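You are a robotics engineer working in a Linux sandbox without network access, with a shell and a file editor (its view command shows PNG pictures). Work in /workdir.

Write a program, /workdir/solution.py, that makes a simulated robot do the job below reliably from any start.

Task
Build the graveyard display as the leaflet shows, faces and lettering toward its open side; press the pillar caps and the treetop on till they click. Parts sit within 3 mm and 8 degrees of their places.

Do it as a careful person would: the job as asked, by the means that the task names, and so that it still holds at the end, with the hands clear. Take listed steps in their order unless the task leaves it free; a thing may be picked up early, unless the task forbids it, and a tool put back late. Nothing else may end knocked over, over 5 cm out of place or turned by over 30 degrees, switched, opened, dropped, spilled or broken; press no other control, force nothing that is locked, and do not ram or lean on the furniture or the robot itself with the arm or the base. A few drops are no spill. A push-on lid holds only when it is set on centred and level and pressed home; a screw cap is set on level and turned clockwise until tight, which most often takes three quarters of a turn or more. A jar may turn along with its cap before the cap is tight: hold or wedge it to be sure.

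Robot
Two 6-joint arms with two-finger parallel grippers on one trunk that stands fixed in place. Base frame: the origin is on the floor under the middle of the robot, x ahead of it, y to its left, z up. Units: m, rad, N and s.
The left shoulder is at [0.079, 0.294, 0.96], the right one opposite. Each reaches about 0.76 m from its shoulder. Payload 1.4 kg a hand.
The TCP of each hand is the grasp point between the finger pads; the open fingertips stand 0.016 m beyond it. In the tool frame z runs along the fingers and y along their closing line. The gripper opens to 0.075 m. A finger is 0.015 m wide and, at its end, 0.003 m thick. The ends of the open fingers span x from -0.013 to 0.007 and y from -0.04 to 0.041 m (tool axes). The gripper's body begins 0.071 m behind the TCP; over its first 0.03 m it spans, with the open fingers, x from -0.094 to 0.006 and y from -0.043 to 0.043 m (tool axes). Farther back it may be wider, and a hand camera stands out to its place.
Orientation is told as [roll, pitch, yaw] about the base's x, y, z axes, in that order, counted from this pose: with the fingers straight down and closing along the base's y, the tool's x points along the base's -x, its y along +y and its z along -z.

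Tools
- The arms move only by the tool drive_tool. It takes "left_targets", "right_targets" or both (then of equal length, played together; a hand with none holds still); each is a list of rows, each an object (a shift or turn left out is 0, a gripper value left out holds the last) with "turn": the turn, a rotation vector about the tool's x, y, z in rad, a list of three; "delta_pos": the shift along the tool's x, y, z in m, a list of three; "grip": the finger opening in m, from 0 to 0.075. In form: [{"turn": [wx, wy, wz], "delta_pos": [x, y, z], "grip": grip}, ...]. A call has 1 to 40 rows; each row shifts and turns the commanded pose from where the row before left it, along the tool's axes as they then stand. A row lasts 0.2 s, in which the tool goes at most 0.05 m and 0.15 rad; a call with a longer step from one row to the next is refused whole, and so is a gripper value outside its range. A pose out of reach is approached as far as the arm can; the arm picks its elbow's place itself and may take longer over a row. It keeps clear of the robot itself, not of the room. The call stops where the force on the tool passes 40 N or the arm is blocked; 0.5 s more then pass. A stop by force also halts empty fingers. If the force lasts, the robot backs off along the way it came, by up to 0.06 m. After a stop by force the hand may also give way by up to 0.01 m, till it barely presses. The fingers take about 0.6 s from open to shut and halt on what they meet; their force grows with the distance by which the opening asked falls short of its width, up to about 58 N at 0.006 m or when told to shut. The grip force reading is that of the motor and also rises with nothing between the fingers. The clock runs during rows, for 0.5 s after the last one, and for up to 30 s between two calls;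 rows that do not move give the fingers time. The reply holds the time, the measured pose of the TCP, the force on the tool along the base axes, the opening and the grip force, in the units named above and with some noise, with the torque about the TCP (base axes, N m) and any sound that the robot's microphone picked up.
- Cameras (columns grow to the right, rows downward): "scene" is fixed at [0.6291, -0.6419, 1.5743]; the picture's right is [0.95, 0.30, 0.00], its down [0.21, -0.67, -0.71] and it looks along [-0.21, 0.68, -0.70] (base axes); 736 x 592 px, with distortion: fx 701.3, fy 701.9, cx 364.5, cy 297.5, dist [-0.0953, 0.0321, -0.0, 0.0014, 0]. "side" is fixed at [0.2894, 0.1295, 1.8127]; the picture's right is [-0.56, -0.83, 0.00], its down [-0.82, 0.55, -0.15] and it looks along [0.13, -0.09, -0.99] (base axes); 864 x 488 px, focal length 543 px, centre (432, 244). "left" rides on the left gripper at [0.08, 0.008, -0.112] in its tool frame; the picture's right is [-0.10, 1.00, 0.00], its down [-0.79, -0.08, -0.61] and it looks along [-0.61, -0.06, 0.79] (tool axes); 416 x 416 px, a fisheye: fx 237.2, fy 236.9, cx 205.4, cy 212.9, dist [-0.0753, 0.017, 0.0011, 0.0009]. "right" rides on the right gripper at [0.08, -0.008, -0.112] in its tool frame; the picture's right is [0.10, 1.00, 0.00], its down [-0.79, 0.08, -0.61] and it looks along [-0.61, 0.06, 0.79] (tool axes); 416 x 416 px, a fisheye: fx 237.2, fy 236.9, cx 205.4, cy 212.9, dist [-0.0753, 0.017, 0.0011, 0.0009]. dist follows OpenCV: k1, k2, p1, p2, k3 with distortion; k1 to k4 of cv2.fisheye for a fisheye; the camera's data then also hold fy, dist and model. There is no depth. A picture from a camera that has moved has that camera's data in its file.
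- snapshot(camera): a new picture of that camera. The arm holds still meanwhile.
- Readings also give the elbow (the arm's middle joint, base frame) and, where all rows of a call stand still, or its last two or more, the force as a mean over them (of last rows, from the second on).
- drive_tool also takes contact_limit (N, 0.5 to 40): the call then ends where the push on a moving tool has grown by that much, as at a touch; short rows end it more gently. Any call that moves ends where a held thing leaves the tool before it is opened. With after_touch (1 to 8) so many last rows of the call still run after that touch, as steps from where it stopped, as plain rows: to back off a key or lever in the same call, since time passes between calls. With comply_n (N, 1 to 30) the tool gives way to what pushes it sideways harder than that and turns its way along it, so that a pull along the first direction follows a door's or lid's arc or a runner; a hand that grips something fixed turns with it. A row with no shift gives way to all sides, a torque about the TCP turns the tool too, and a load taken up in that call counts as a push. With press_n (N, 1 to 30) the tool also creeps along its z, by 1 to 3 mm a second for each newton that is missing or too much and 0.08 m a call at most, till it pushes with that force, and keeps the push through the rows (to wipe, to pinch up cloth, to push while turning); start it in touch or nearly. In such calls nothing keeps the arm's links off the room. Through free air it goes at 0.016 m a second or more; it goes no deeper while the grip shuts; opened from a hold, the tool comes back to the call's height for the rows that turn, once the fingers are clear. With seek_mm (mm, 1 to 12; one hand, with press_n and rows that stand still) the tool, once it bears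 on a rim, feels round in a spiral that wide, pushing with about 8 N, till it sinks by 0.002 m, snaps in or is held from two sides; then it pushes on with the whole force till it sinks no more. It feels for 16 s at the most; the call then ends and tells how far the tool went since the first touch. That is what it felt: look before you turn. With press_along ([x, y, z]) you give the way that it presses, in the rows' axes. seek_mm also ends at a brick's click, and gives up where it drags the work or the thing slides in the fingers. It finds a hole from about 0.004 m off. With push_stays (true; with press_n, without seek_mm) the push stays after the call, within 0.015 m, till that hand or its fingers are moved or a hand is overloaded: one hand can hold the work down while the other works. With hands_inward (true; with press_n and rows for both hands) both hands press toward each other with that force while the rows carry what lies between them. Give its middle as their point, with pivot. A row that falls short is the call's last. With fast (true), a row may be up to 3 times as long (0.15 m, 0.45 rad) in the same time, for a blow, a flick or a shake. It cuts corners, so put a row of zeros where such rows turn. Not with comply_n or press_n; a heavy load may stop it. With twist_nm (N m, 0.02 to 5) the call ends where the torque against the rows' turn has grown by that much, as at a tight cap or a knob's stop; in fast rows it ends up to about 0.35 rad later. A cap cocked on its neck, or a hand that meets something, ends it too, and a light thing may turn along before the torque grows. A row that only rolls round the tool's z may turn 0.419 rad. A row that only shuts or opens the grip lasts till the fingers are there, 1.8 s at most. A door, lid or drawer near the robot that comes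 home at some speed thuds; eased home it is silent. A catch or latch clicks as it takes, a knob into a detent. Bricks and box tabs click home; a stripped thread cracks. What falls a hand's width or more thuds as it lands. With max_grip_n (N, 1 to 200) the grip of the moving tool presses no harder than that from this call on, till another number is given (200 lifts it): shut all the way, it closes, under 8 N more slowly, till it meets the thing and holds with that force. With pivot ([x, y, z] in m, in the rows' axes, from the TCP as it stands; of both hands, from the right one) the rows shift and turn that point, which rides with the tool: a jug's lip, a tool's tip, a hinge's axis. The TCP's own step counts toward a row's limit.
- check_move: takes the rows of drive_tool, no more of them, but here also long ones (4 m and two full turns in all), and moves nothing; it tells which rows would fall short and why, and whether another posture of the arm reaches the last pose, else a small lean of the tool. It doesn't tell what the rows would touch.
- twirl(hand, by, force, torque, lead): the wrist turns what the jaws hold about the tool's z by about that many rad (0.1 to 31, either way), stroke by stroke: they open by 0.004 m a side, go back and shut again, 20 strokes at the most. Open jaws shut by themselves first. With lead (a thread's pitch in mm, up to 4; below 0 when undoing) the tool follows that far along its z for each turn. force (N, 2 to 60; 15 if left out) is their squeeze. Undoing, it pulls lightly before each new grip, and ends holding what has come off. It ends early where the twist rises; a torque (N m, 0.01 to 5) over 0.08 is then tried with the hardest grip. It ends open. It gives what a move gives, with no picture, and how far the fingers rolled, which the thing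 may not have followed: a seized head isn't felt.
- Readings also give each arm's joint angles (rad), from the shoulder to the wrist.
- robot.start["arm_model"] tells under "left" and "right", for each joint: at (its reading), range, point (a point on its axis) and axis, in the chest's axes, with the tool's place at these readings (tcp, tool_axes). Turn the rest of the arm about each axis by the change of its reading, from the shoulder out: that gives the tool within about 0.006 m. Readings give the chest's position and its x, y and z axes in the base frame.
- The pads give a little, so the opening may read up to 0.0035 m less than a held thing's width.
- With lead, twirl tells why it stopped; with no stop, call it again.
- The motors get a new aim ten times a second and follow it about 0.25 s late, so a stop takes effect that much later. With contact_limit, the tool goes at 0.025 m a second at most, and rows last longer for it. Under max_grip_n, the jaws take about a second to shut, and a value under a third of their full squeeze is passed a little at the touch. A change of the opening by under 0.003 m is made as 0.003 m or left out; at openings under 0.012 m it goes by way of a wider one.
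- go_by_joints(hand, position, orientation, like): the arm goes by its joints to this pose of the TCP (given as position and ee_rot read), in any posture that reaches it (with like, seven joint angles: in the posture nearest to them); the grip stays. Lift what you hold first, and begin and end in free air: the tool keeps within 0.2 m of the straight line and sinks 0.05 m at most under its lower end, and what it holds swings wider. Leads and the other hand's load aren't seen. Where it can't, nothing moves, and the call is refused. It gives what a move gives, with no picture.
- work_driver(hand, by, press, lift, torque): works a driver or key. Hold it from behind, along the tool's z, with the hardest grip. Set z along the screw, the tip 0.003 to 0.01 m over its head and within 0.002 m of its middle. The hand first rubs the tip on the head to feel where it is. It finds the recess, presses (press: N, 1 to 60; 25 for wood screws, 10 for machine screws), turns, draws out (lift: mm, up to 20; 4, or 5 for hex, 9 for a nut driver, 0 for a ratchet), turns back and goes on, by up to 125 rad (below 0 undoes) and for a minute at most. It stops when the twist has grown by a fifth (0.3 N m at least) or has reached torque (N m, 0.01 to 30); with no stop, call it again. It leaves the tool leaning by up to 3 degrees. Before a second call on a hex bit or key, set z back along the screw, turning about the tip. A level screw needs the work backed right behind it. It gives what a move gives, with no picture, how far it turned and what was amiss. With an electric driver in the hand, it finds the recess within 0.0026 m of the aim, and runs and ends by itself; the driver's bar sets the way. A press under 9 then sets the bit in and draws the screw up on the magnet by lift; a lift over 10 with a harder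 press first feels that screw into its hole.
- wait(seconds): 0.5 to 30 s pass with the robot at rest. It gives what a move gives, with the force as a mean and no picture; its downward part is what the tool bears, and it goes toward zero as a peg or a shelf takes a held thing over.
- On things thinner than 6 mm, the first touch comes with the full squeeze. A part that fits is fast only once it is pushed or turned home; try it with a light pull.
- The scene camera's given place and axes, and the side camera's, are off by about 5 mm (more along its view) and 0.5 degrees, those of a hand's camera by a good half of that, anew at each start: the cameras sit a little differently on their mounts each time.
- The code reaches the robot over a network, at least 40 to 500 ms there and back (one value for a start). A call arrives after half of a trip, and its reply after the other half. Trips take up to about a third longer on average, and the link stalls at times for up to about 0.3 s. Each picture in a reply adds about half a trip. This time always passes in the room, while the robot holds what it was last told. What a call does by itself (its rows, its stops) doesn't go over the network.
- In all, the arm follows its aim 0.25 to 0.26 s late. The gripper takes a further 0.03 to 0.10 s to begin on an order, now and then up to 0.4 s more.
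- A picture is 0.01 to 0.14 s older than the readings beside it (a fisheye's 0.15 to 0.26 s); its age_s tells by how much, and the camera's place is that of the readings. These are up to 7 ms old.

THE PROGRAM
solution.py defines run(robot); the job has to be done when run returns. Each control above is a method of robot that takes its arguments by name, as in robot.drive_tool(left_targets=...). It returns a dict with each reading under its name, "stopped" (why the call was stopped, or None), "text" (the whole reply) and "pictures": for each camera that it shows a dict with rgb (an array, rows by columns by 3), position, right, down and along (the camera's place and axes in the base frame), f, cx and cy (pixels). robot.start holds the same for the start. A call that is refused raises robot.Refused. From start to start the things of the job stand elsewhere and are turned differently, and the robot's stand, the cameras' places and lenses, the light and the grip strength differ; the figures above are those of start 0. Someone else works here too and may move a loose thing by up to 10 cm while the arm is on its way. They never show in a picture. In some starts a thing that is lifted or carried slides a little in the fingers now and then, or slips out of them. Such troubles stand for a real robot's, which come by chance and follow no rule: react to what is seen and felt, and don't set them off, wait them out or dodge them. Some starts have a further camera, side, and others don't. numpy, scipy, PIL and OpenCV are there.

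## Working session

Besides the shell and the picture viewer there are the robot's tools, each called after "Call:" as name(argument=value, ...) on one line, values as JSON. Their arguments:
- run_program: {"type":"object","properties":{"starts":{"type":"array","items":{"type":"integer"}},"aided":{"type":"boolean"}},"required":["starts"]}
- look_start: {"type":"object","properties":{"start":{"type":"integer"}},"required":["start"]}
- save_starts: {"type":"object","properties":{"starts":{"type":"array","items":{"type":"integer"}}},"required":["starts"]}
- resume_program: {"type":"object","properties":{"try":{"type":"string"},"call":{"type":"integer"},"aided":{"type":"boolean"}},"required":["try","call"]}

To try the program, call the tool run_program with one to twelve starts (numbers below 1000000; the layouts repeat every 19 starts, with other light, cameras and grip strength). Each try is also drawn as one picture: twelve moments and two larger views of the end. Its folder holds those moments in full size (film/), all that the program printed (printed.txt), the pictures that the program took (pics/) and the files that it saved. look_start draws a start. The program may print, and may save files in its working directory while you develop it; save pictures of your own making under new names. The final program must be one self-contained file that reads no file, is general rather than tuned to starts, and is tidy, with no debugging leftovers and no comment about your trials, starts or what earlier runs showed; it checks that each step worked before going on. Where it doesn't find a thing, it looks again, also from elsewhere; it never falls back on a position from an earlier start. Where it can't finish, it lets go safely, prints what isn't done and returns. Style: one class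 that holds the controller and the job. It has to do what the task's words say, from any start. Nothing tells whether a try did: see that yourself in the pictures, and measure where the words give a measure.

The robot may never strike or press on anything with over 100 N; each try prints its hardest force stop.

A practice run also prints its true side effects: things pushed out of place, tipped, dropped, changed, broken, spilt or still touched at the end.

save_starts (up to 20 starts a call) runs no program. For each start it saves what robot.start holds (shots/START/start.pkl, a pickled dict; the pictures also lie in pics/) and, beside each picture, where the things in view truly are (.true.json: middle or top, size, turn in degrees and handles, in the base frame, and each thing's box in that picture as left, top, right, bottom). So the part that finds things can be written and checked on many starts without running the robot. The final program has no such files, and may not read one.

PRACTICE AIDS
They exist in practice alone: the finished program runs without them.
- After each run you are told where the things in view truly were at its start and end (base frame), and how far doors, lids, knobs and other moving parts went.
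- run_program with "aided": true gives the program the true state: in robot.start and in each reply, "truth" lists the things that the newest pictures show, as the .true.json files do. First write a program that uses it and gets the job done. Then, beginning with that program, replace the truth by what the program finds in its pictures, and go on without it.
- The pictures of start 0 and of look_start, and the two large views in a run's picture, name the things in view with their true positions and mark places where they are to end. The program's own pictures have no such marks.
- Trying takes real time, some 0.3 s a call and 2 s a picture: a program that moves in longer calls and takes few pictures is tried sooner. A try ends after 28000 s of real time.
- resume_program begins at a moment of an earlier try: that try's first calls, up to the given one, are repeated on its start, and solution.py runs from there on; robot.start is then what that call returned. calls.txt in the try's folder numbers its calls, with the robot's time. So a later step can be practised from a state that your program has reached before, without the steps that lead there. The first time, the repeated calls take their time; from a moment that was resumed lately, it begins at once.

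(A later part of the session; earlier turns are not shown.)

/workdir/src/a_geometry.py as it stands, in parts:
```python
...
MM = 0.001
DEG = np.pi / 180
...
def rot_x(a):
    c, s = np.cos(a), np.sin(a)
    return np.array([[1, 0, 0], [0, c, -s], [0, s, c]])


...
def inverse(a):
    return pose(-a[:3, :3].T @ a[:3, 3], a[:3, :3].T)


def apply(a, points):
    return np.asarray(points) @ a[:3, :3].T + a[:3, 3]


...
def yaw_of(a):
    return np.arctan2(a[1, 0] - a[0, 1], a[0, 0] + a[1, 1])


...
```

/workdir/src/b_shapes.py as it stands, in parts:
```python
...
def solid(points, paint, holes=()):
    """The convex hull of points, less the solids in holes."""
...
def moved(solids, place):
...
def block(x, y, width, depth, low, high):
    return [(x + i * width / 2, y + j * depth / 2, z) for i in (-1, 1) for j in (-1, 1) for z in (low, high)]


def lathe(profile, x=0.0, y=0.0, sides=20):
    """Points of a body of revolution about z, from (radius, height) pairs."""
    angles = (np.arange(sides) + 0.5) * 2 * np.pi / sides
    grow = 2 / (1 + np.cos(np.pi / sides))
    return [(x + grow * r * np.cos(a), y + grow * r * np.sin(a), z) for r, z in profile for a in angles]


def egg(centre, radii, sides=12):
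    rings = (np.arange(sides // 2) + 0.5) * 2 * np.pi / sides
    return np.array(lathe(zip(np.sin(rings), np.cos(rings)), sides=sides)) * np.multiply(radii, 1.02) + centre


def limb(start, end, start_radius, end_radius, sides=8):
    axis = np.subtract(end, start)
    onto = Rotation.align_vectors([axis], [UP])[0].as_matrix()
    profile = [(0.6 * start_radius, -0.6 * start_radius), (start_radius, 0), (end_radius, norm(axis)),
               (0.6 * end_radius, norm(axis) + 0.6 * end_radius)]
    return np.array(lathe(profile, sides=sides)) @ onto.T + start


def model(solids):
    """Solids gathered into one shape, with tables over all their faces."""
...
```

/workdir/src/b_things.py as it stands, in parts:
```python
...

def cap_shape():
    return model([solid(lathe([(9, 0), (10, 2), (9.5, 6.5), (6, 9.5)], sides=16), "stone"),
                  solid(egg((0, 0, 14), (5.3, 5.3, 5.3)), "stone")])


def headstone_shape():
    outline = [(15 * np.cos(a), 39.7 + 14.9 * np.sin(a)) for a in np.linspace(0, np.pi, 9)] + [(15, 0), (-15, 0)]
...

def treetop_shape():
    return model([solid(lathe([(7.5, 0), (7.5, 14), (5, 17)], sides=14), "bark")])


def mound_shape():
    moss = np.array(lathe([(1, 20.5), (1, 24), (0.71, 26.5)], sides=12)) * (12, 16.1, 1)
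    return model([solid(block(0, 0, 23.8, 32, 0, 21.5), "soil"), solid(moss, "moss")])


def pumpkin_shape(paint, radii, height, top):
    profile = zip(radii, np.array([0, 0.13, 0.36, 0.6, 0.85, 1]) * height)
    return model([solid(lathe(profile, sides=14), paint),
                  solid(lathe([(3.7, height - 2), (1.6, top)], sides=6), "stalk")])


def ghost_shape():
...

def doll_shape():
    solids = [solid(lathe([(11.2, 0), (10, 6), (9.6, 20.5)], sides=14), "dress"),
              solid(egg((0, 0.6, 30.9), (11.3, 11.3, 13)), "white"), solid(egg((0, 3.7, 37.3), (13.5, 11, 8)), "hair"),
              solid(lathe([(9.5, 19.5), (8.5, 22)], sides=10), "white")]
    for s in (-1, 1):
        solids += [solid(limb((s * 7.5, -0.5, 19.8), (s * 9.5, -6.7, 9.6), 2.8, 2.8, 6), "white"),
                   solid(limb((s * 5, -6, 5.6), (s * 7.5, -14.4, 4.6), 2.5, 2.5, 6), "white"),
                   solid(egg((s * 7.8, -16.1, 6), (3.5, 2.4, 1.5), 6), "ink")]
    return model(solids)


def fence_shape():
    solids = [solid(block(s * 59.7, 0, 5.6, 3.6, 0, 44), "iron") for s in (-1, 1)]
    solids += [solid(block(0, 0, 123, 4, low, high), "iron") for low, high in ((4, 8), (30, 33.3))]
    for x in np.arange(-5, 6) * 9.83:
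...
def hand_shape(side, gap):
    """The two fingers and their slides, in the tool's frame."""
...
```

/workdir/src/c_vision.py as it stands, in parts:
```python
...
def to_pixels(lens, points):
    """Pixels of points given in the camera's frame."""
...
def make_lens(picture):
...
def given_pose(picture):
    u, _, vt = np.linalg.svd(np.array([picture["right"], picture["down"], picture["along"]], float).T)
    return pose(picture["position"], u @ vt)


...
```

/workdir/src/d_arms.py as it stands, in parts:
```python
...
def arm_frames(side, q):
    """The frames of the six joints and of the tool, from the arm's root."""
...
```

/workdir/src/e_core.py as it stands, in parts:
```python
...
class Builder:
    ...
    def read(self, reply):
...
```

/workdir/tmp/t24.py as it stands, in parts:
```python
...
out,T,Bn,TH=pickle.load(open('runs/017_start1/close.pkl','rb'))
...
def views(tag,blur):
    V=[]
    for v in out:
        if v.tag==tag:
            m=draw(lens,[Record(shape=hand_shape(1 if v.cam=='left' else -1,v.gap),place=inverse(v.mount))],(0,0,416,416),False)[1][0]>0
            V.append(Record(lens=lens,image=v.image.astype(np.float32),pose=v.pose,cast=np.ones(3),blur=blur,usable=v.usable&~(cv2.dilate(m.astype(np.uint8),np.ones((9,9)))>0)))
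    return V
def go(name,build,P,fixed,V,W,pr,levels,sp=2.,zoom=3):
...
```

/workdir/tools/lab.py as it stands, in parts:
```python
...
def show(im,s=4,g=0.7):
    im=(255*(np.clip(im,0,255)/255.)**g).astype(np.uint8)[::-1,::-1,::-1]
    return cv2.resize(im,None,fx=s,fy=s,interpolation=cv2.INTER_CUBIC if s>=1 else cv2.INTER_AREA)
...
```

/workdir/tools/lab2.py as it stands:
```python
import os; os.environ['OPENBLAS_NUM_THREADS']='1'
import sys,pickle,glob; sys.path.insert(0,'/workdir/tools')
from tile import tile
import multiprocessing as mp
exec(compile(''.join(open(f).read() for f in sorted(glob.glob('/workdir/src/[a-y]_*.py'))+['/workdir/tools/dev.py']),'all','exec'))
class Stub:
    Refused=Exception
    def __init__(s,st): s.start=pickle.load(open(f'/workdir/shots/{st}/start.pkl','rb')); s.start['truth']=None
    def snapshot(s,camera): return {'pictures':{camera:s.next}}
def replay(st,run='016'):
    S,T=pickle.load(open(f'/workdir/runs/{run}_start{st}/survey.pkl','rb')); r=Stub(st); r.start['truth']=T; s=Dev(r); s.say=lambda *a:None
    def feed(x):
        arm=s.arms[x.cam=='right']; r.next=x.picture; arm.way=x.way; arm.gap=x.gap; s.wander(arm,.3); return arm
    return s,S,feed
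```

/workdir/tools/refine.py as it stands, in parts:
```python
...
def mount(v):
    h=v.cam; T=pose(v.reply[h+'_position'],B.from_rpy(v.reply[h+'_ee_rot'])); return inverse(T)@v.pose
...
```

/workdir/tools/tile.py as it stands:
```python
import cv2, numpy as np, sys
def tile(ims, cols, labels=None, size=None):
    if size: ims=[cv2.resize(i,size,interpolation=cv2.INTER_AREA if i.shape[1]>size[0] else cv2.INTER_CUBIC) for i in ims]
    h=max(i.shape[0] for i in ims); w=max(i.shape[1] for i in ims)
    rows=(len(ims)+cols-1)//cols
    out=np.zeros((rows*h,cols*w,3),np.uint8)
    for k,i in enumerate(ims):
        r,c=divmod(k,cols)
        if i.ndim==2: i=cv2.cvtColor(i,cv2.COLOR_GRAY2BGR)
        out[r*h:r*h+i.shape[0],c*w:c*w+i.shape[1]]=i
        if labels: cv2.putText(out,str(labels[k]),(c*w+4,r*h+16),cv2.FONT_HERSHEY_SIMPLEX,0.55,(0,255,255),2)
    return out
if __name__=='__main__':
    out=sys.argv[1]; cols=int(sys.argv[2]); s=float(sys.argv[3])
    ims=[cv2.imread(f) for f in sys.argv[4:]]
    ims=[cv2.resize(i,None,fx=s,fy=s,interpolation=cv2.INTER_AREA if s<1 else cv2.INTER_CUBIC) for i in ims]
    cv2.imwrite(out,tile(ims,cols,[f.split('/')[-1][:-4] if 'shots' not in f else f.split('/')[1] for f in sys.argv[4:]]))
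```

View /workdir/tmp/a.png

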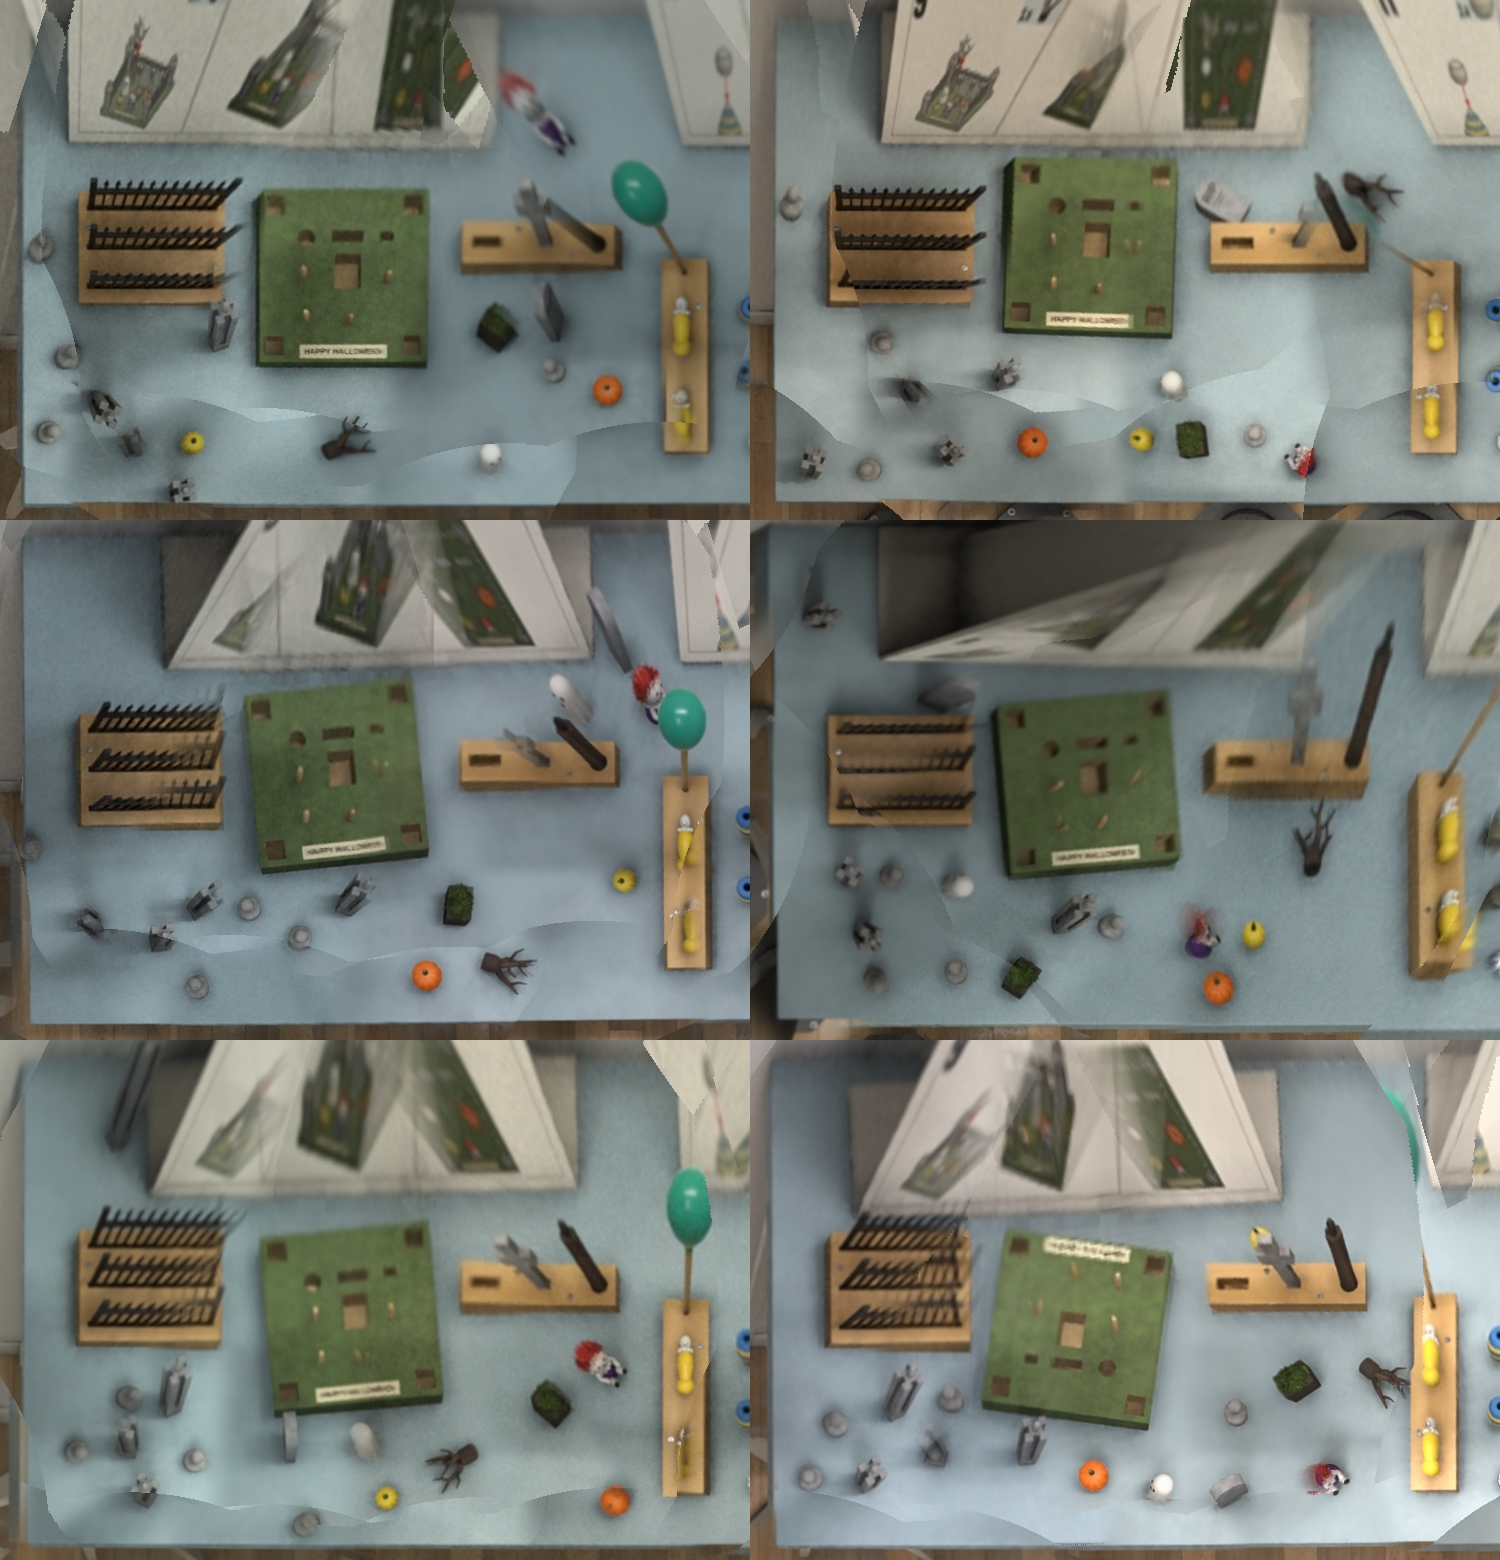

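```bash
cd /workdir; cat >> tmp/t24.py <<'EOF'
if __name__=='__main__' and sys.argv[1]=='doll':
    def build(p):
        S=[solid(lathe([(p.r0,0),(p.r1,p.z1),(p.r2,p.z2),(p.r3,p.z3)],sides=14),'dress'),solid(egg((0,p.hy,p.hz),(p.hr,p.hr,p.hh)),'white'),
           solid((egg((0,0,0),(p.ra,p.rb,p.rc))@rot_x(p.rt*.1).T)+(0,p.ry,p.rz),'hair'),solid(lathe([(p.cr,p.cz-1),(p.cr-1,p.cz+1.5)],sides=10),'white')]
        for s in(-1,1): S+=[solid(limb((s*p.a0x,p.a0y,p.a0z),(s*p.a1x,p.a1y,p.a1z),p.ar,p.ar,6),'white'),solid(limb((s*p.l0x,-6,p.l0z),(s*p.l1x,p.l1y,p.l1z),p.lr,p.lr,6),'white'),solid(egg((s*p.sx,p.sy,p.sz),(p.sr,p.sd,p.sh),6),'ink')]
        return model(S)
    P=dict(r0=10.5,r1=11,z1=4,r2=10,z2=12,r3=7,z3=21,hy=0,hz=31,hr=10.5,hh=10.5,ry=3,rz=36,ra=13,rb=13,rc=8.5,rt=-6,cr=9,cz=21,a0x=8.5,a0y=-1,a0z=19,a1x=9.5,a1y=-7,a1z=10,ar=2.6,l0x=5,l0z=4,l1x=7.5,l1y=-15,l1z=4,lr=2.7,sx=7.7,sy=-17,sz=4.5,sr=3,sd=2.5,sh=3)
    W=[p for k,p in TH if k=='doll'][0]
    go('doll',build,P,[],views('doll',.5),W,[.003,.003,.0001,.001,.001,.1],[2,1.5,1,1,.5,.5,0,0],zoom=3); print(W[:3,3]*1e3,pickle.load(open('tmp/shape2_doll.pkl','rb'))[1][:3,3]*1e3,yaw_of(W)/DEG)
EOF
python tmp/t24.py doll | tail -5
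```

```text
r0=11.43, r1=11.00(~2.0), z1=4.00(~2.0), r2=11.38, z2=11.59(~0.2), r3=10.19, z3=22.95(~0.2), hy=0.86, hz=29.91, hr=11.31, hh=15.92, ry=4.51, rz=35.56, ra=13.29, rb=12.86, rc=9.19, rt=-7.40, cr=11.16, cz=22.71, a0x=8.29, a0y=-0.60, a0z=18.94, a1x=9.73, a1y=-6.54, a1z=9.65, ar=3.04, l0x=6.00, l0z=5.30, l1x=7.84, l1y=-15.99, l1z=3.50, lr=3.18, sx=7.91, sy=-16.79, sz=4.13, sr=3.22, sd=2.64, sh=4.83
[ 0.3  -0.21  0.74] 0.6199119994249369 [[ 0.99 -0.15  0.  ]
 [ 0.15  0.99 -0.01]
 [ 0.    0.01  1.  ]]
[ 300. -212.  740.] [ 302.83 -213.93  739.84] 9.0
```

View /workdir/tmp/a.png

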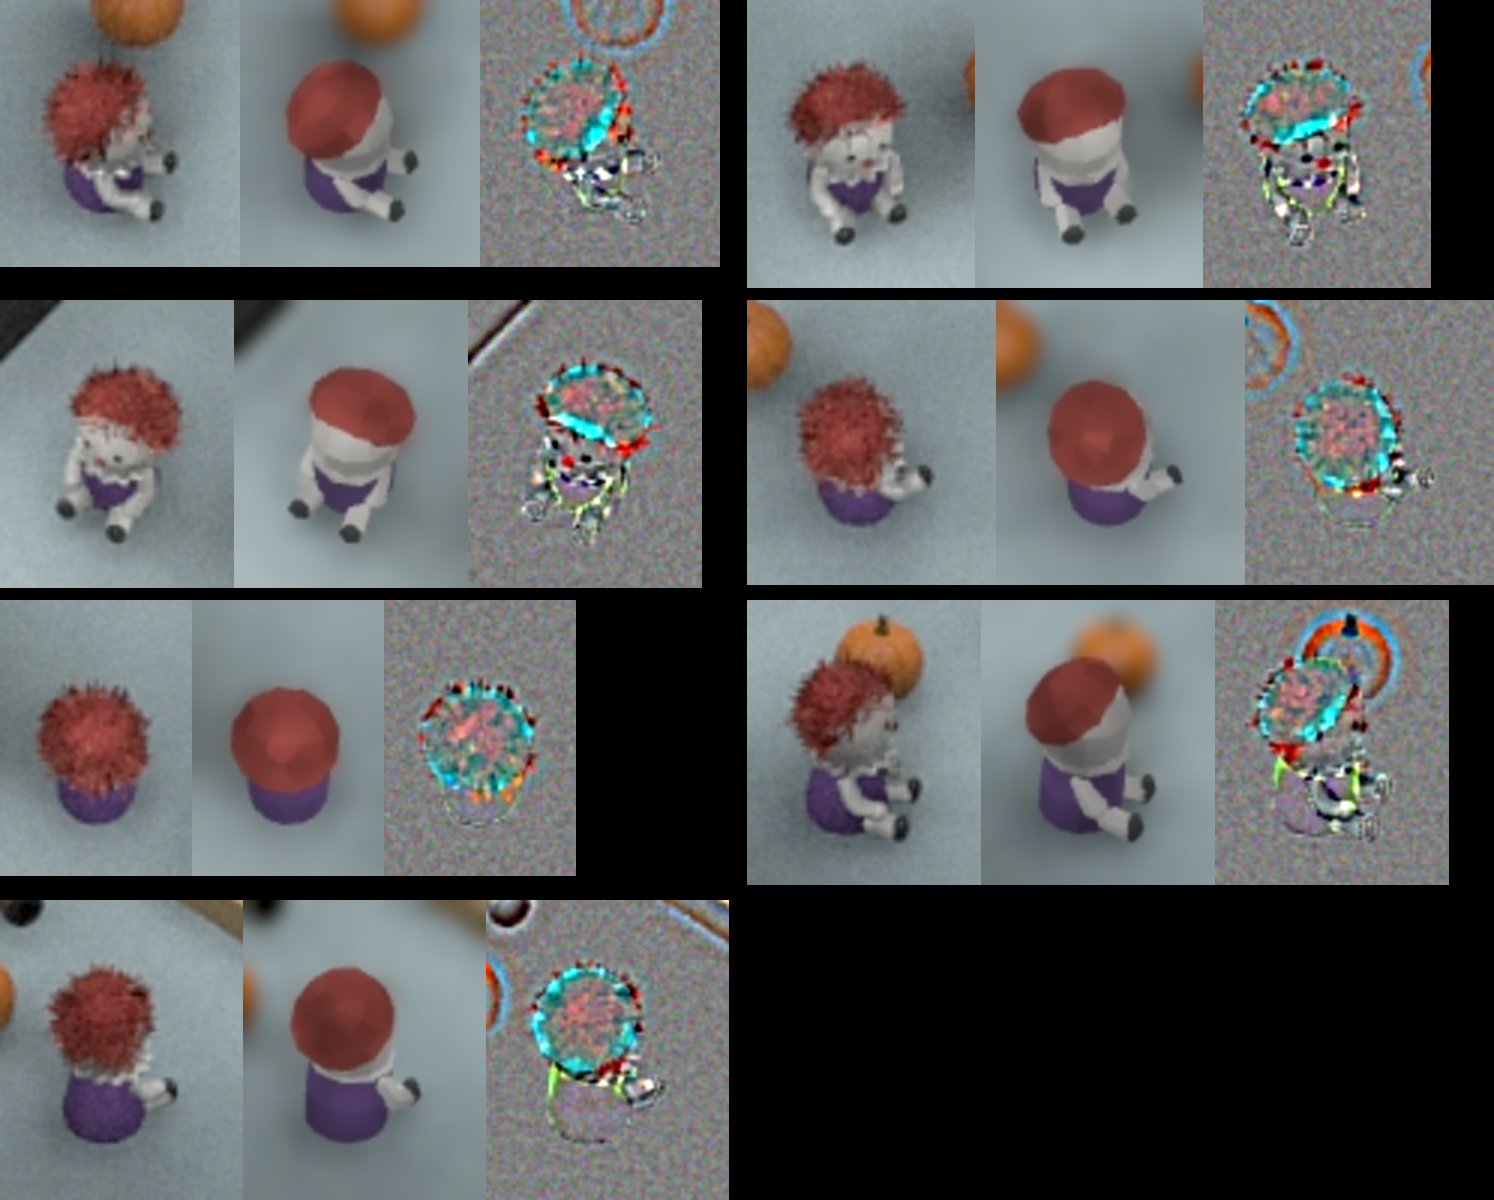

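```bash
cd /workdir; python - <<'EOF'
s=open('tmp/t24.py').read()
s=s.replace("P=dict(r0=10.5,r1=11,z1=4,r2=10,z2=12,r3=7,z3=21,hy=0,hz=31,hr=10.5,hh=10.5,","P=dict(r0=11,r1=11.5,z1=3,r2=10.4,z2=11,r3=7.3,z3=20.5,ey=-9.6,ez=32,ex=3.7,ny=-10.6,nz=28.5,hy=0,hz=31,hr=10.5,hh=10.5,")
s=s.replace("go('doll',build,P,[],","go('doll',build,P,['r0','r1','z1','r2','z2','r3','z3','hh','hr'],")
s=s.replace("        return model(S)\n    P=dict(r0=11,","        S+=[solid(egg((s*p.ex,p.ey,p.ez),(1.3,1,1.3),6),'ink') for s in(-1,1)]+[solid(egg((0,p.ny,p.nz),(1.5,1,1.3),6),'hair')]\n        return model(S)\n    P=dict(r0=11,")
open('tmp/t24.py','w').write(s)
EOF
rm tmp/shape2_doll.pkl; python tmp/t24.py doll | tail -6
```

```text
level 0 cost 7930 step 0.16246546031329911
ey=-8.94, ez=35.31, ex=3.91, ny=-10.63, nz=32.89(~0.2), hy=-0.22, hz=32.15, ry=4.47, rz=35.89, ra=13.29, rb=12.76, rc=9.06, rt=-7.54, cr=11.50, cz=23.68, a0x=9.66, a0y=-1.42, a0z=17.71, a1x=10.55, a1y=-7.44, a1z=9.43, ar=2.27, l0x=5.78, l0z=4.22, l1x=7.90, l1y=-15.95, l1z=3.87, lr=3.12, sx=7.95, sy=-16.95, sz=4.27, sr=3.14, sd=2.62, sh=4.82
[ 0.3  -0.21  0.74] 0.6670786172869486 [[ 0.99 -0.15  0.  ]
 [ 0.15  0.99 -0.01]
 [-0.    0.01  1.  ]]
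[ 300. -212.  740.] [ 302.71 -213.71  739.7 ] 9.0
```

View /workdir/tmp/a.png

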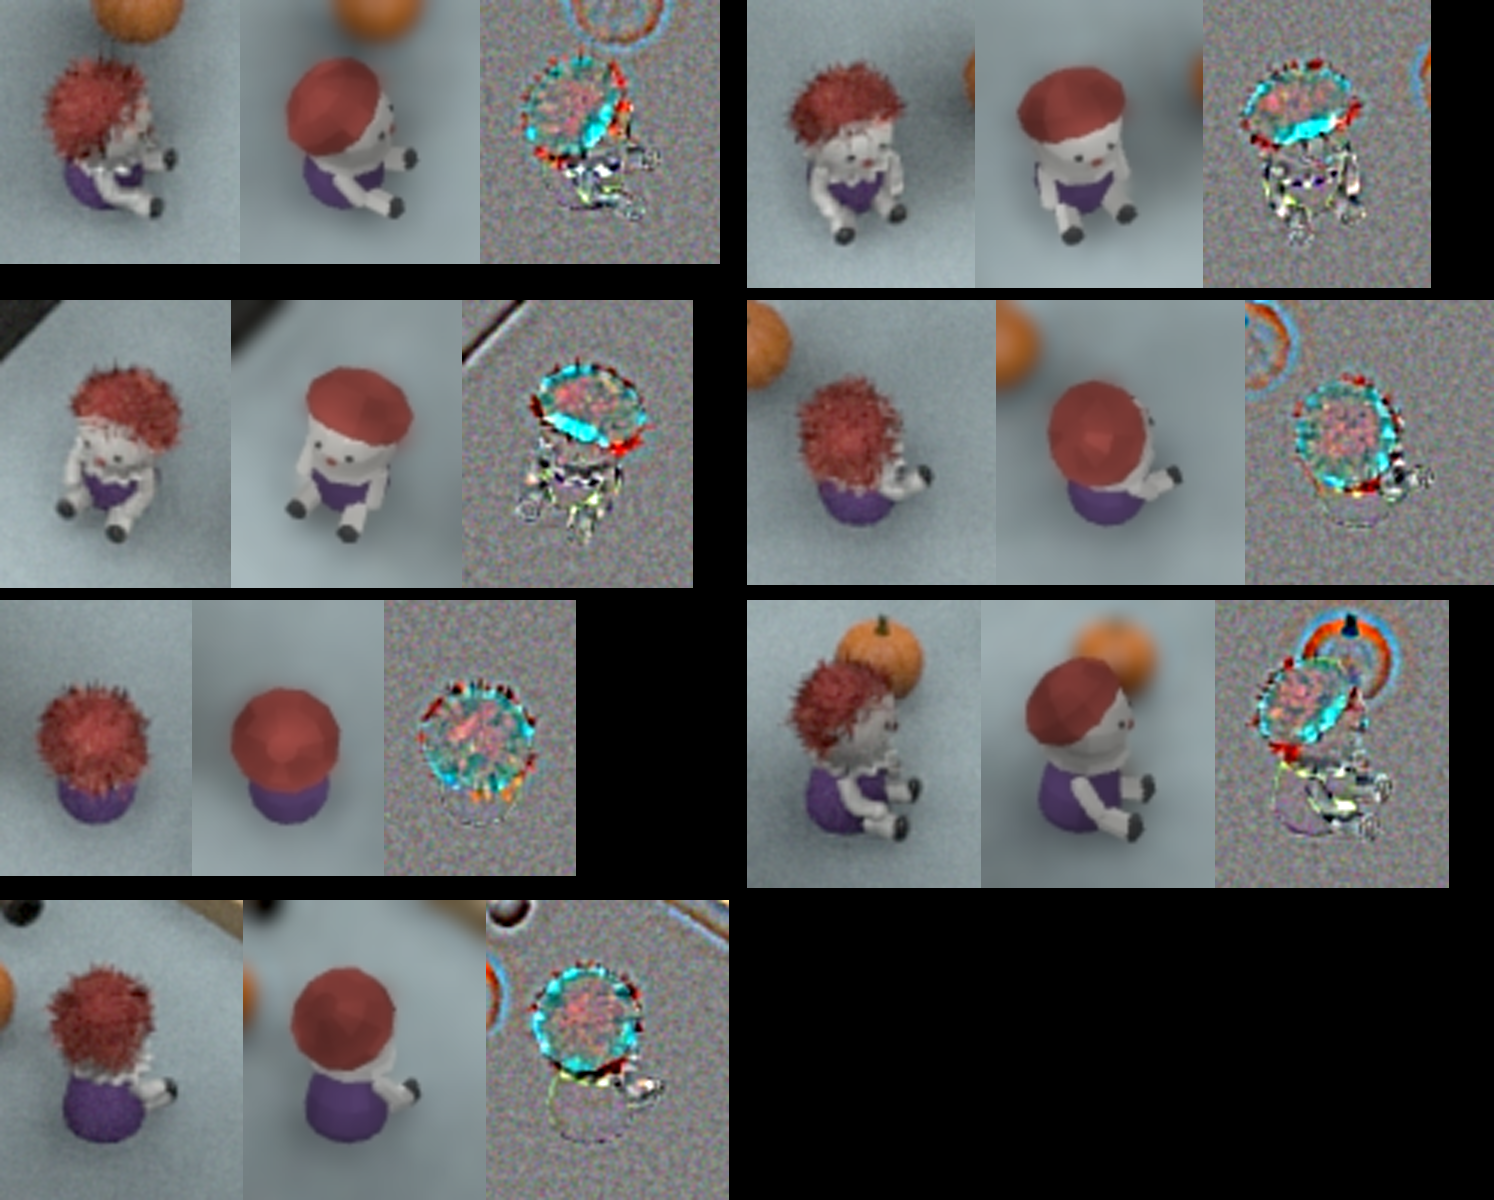

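```bash
cd /workdir; python - <<'EOF'
import re
s=open('src/b_things.py').read()
def rep(name,new):
    global s
    s=re.sub(r'def %s\(.*?\n\n\n'%name,new.strip('\n')+'\n\n\n',s,count=1,flags=re.S)
rep('cap_shape','''
def cap_shape():
    return model([solid(lathe([(11.5, 0), (11.7, 5), (11.3, 7.4), (3, 8.8)], sides=16), "stone",
                        [solid(lathe([(4.2, -3), (4.2, 7)], sides=10), "groove")]),
                  solid(egg((0, 0, 16), (6.65, 6.65, 6.5)), "stone")])
''')
rep('treetop_shape','''
def treetop_shape():
    boughs = [[(-3.7, 1.2, 13.5), (-9.6, 7.8, 28.4), (-9.8, 10.3, 33.9), (-16.3, 12, 47.2)],
              [(5.9, 4.1, 16.9), (11.4, 6.1, 26.4), (15.5, 6.4, 35.1), (20.3, 10.3, 42.7)],
              [(0.6, -3.9, 15.7), (1.4, -9.7, 23.1), (-1.4, -12.9, 33.5), (0.5, -19.4, 41.5)]]
    twigs = [[(-10.5, 5.4, 25.8), (-17.3, 2.4, 28.9), (-21.9, 1, 35.7)], [(-10, 9, 32.6), (-4.8, 10.2, 38.4), (0.7, 12, 47.8)],
             [(14.8, 5, 31.9), (11.5, 0, 39.9), (11.4, -3.3, 47.8)], [(-1.5, -11.9, 35), (-3.7, -8.6, 39), (-7.1, -5, 48.4)],
             [(0.1, -9.5, 24.7), (8.7, -15.7, 28.7), (12.5, -19, 35.3)]]
    solids = [solid(lathe([(8.2, 0), (8.5, 3.5), (8.4, 12.3), (3.6, 20.6)], sides=14), "bark",
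                    [solid(lathe([(3.8, -3), (3.8, 10)], sides=10), "soil")])]
    for lines, radii in ((boughs, (3.2, 2.7, 1.95, 0.95)), (twigs, (1.6, 1.2, 0.55))):
        solids += [solid(limb(line[i], line[i + 1], radii[i], radii[i + 1], 6), "bark")
                   for line in lines for i in range(len(line) - 1)]
    return model(solids)
''')
rep('doll_shape','''
def doll_shape():
    solids = [solid(lathe([(11, 0), (11.5, 3), (10.4, 11), (7.3, 20.5)], sides=14), "dress"),
              solid(egg((0, -0.2, 32.1), (10.5, 10.5, 10.5)), "white"),
              solid(egg((0, 0, 0), (13.3, 12.8, 9.1)) @ rot_x(-0.75).T + (0, 4.5, 35.9), "hair"),
              solid(lathe([(10.5, 21), (9.5, 24)], sides=10), "white"),
              solid(egg((0, -10.6, 32.9), (1.5, 1, 1.3), 6), "hair")]
    for s in (-1, 1):
        solids += [solid(limb((s * 9.6, -1.4, 17.7), (s * 10.5, -7.4, 9.4), 2.3, 2.3, 6), "white"),
                   solid(limb((s * 5.8, -6, 4.2), (s * 7.9, -16, 3.9), 3.1, 3.1, 6), "white"),
                   solid(egg((s * 8, -17, 4.6), (3.1, 2.6, 4.6), 6), "ink"),
                   solid(egg((s * 3.9, -9, 35.3), (1.3, 1, 1.3), 6), "ink")]
    return model(solids)
''')
open('src/b_things.py','w').write(s)
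EOF
cat > tmp/t26.py <<'EOF'
exec(open('/workdir/tools/lab2.py').read())
out,T,B,TH=pickle.load(open('runs/017_start1/close.pkl','rb'))
lens=make_lens(Stub(1).start['pictures']['left'])
RODS=[(1,(0,0,0),(0,0,264),36),(2,(0,0,0),(-60,0,50),36),(2,(-60,0,50),(-60,0,235),29),(3,(0,-8,0),(0,8,0),36),(3,(0,0,0),(0,0,60),31),(3,(-45,0,74),(-68,0,74),33),(5,(0,0,-5),(0,0,65),31)]
def rods(F,side,mount):
    S=[]
    for l,a,b,r in RODS: S+=moved([solid(limb(a,b,r,r,12),'hand')],F[l])
    c=mount[:3,3]*1e3
    S+=moved([solid(np.array(block(0,0,18,18,-18,0))@mount[:3,:3].T+c,'hand'),solid(limb((-14,0,-122),c-9*mount[:3,2],5,5,6),'hand'),solid(block(-44,0,100,86,-88,-71),'hand'),solid(block(-82,0,24,30,-108,-88),'hand')],F[6])
    return S
ims=[]; mL=[v.mount for v in out if v.cam=='left'][0]
for v in out:
    if v.tag=='arm':
        root,q,gap=v.arms[0]; F=root@arm_frames(1,q); S=rods(F,1,mL)+moved(hand_shape(1,gap).solids,F[6])
        for im,l,P,z in((v.image,lens,v.pose,3),(v.scene['rgb'],make_lens(v.scene),given_pose(v.scene),1.3)):
            o=show(im,z,.6)[::-1,::-1].copy()
            for s in S:
                px=((to_pixels(l,apply(inverse(P),s.corners))+.5)*z).astype(np.int32); cv2.polylines(o,[cv2.convexHull(px)],True,(0,255,0),1)
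            ims.append(o[300:850,560:1150][::-1,::-1] if z==3 else o[:550,180:770])
cv2.imwrite('tmp/a.png',tile(ims[0::2]+ims[1::2],4))
EOF
python tmp/t26.py
```

```text
(no output)
```

View /workdir/tmp/a.png

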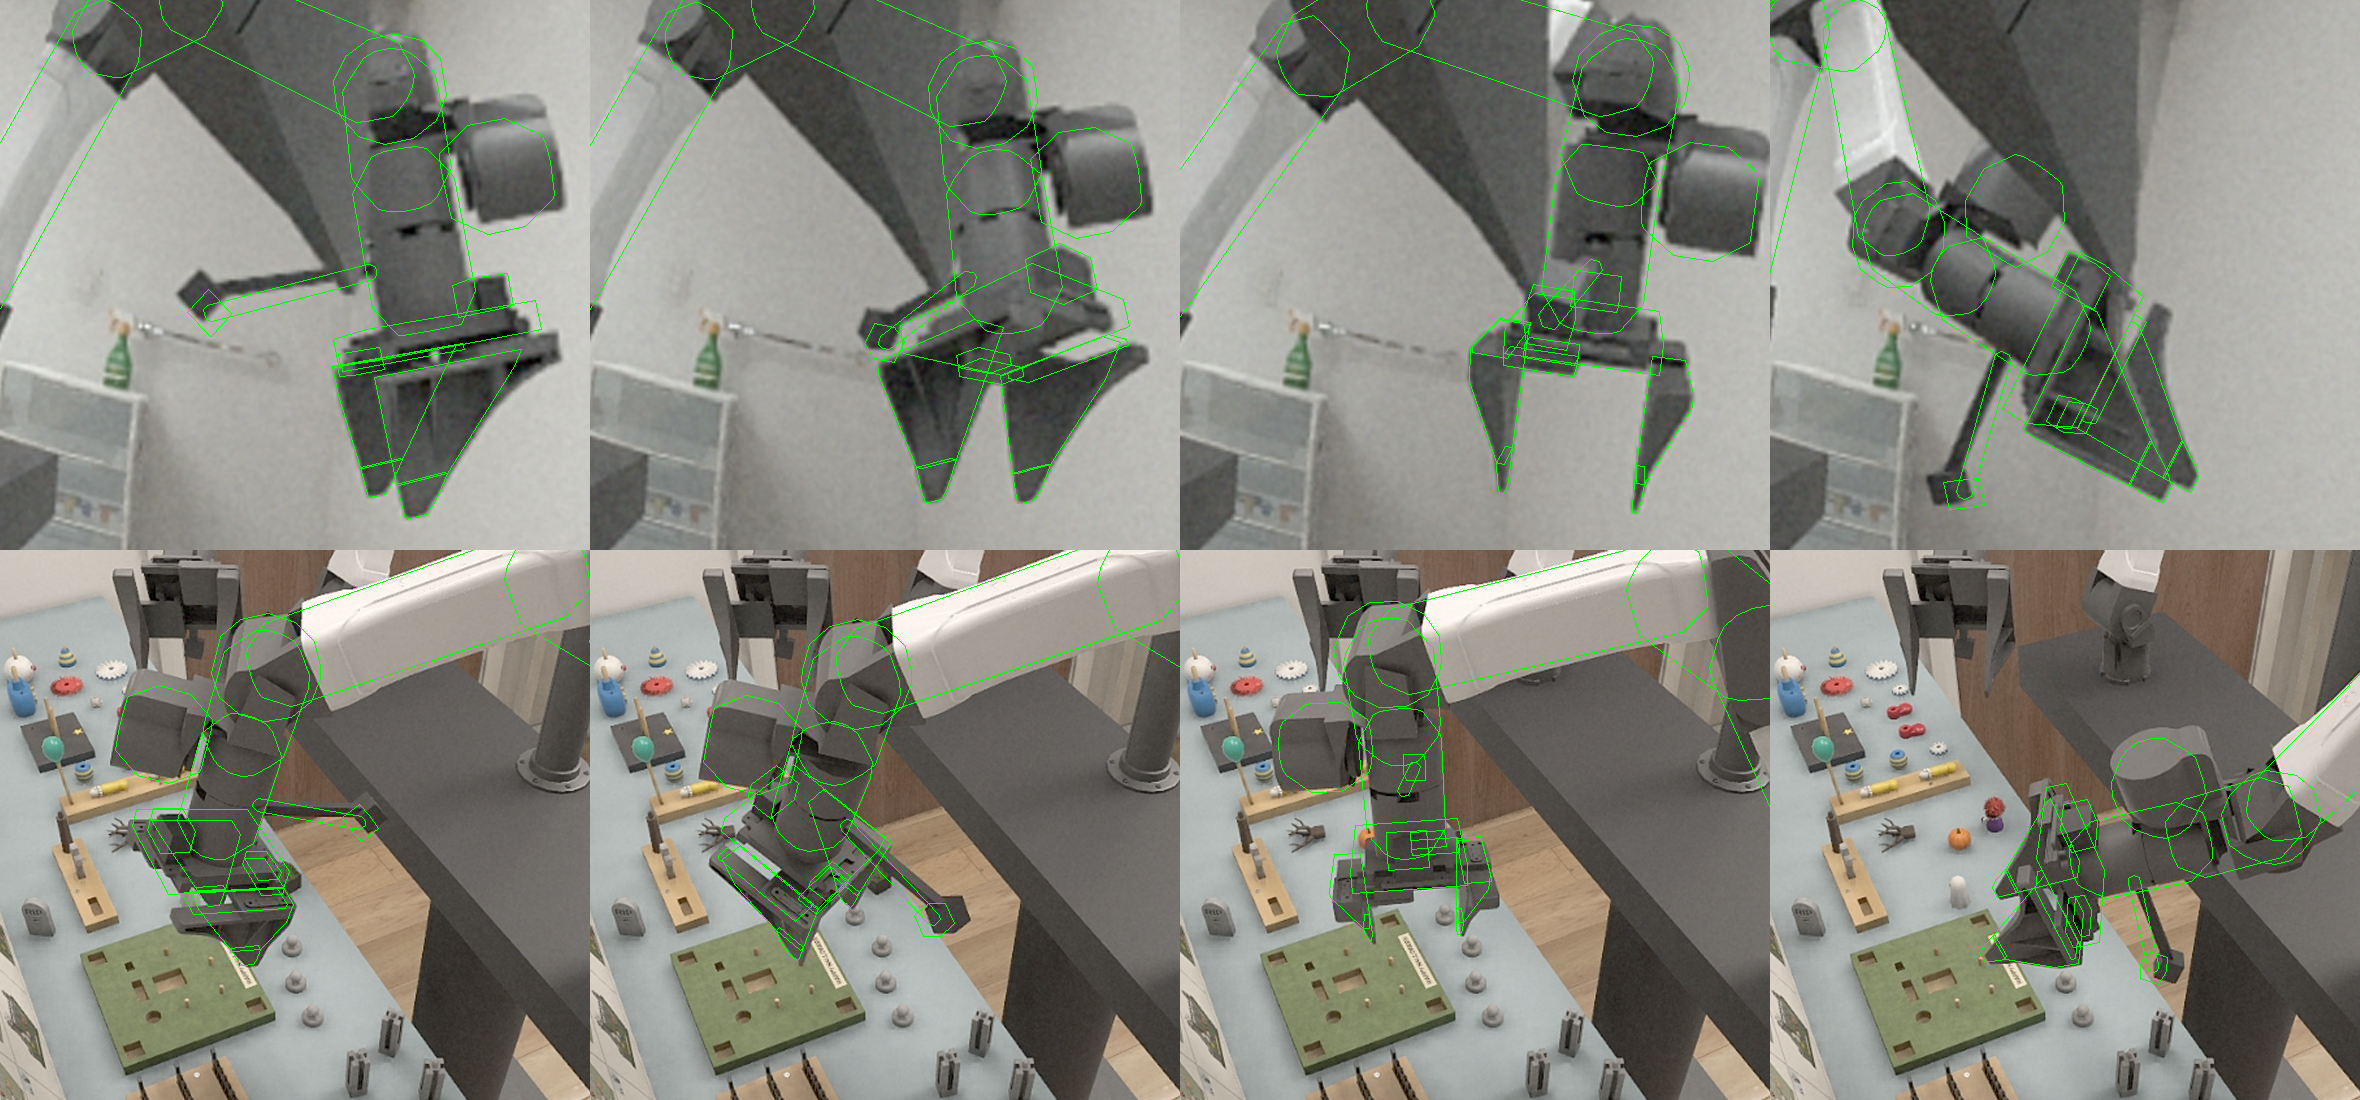

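```bash
cd /workdir
cat > tmp/t27.py <<'EOF'
exec(open('/workdir/tools/lab2.py').read())
lens=make_lens(Stub(1).start['pictures']['left']); ims=[]
def line(o,l,P,a,b,z,c):
    p=apply(inverse(P),np.linspace(a,b,30)); px=((to_pixels(l,p)+.5)*z).astype(np.int32); cv2.polylines(o,[px[p[:,2]>.02]],False,c,1)
def boxes(o,l,P,Bn,z):
    for pts in ([(0,112,0),(420,112,0),(420,210,280),(0,210,280)],[(530,112,0),(950,112,0),(950,210,280),(530,210,280)],[(-125,-252,0),(1100,-252,0),(1100,248,0),(-125,248,0)],[(-20,150,0),(440,150,0),(440,235,0),(-20,235,0)],[(510,-200,14),(557,-200,14),(557,-5,14),(510,-5,14)],[(533,-18,0),(533,-18,125)]):
        W=apply(Bn,np.array(pts)*MM)
        for a,b in zip(W,np.roll(W,1,0)): line(o,l,P,a,b,z,(0,255,0))
    for zz in (.83,.89):
        W=np.array([(.16,.4,zz),(.16,-.4,zz),(-.04,-.4,zz),(-.04,.4,zz)])
        for a,b in zip(W,np.roll(W,1,0)): line(o,l,P,a,b,z,(0,0,255))
for st in (0,7):
    V,Bn,T=pickle.load(open(f'tmp/sv{st}.pkl','rb'))
    for v in (V[0],V[len(V)//2+1]):
        o=show(v.image,1.5,.6)[::-1,::-1].copy(); boxes(o,lens,v.pose,Bn,1.5); ims.append(o[::-1,::-1])
    p=Stub(st).start['pictures']['scene']; o=show(p['rgb'],1.05,.6)[::-1,::-1].copy(); boxes(o,make_lens(p),given_pose(p),Bn,1.05); ims.append(o)
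cv2.imwrite('tmp/a.png',tile(ims,3))
EOF
python tmp/t27.py
```

```text
(no output)
```

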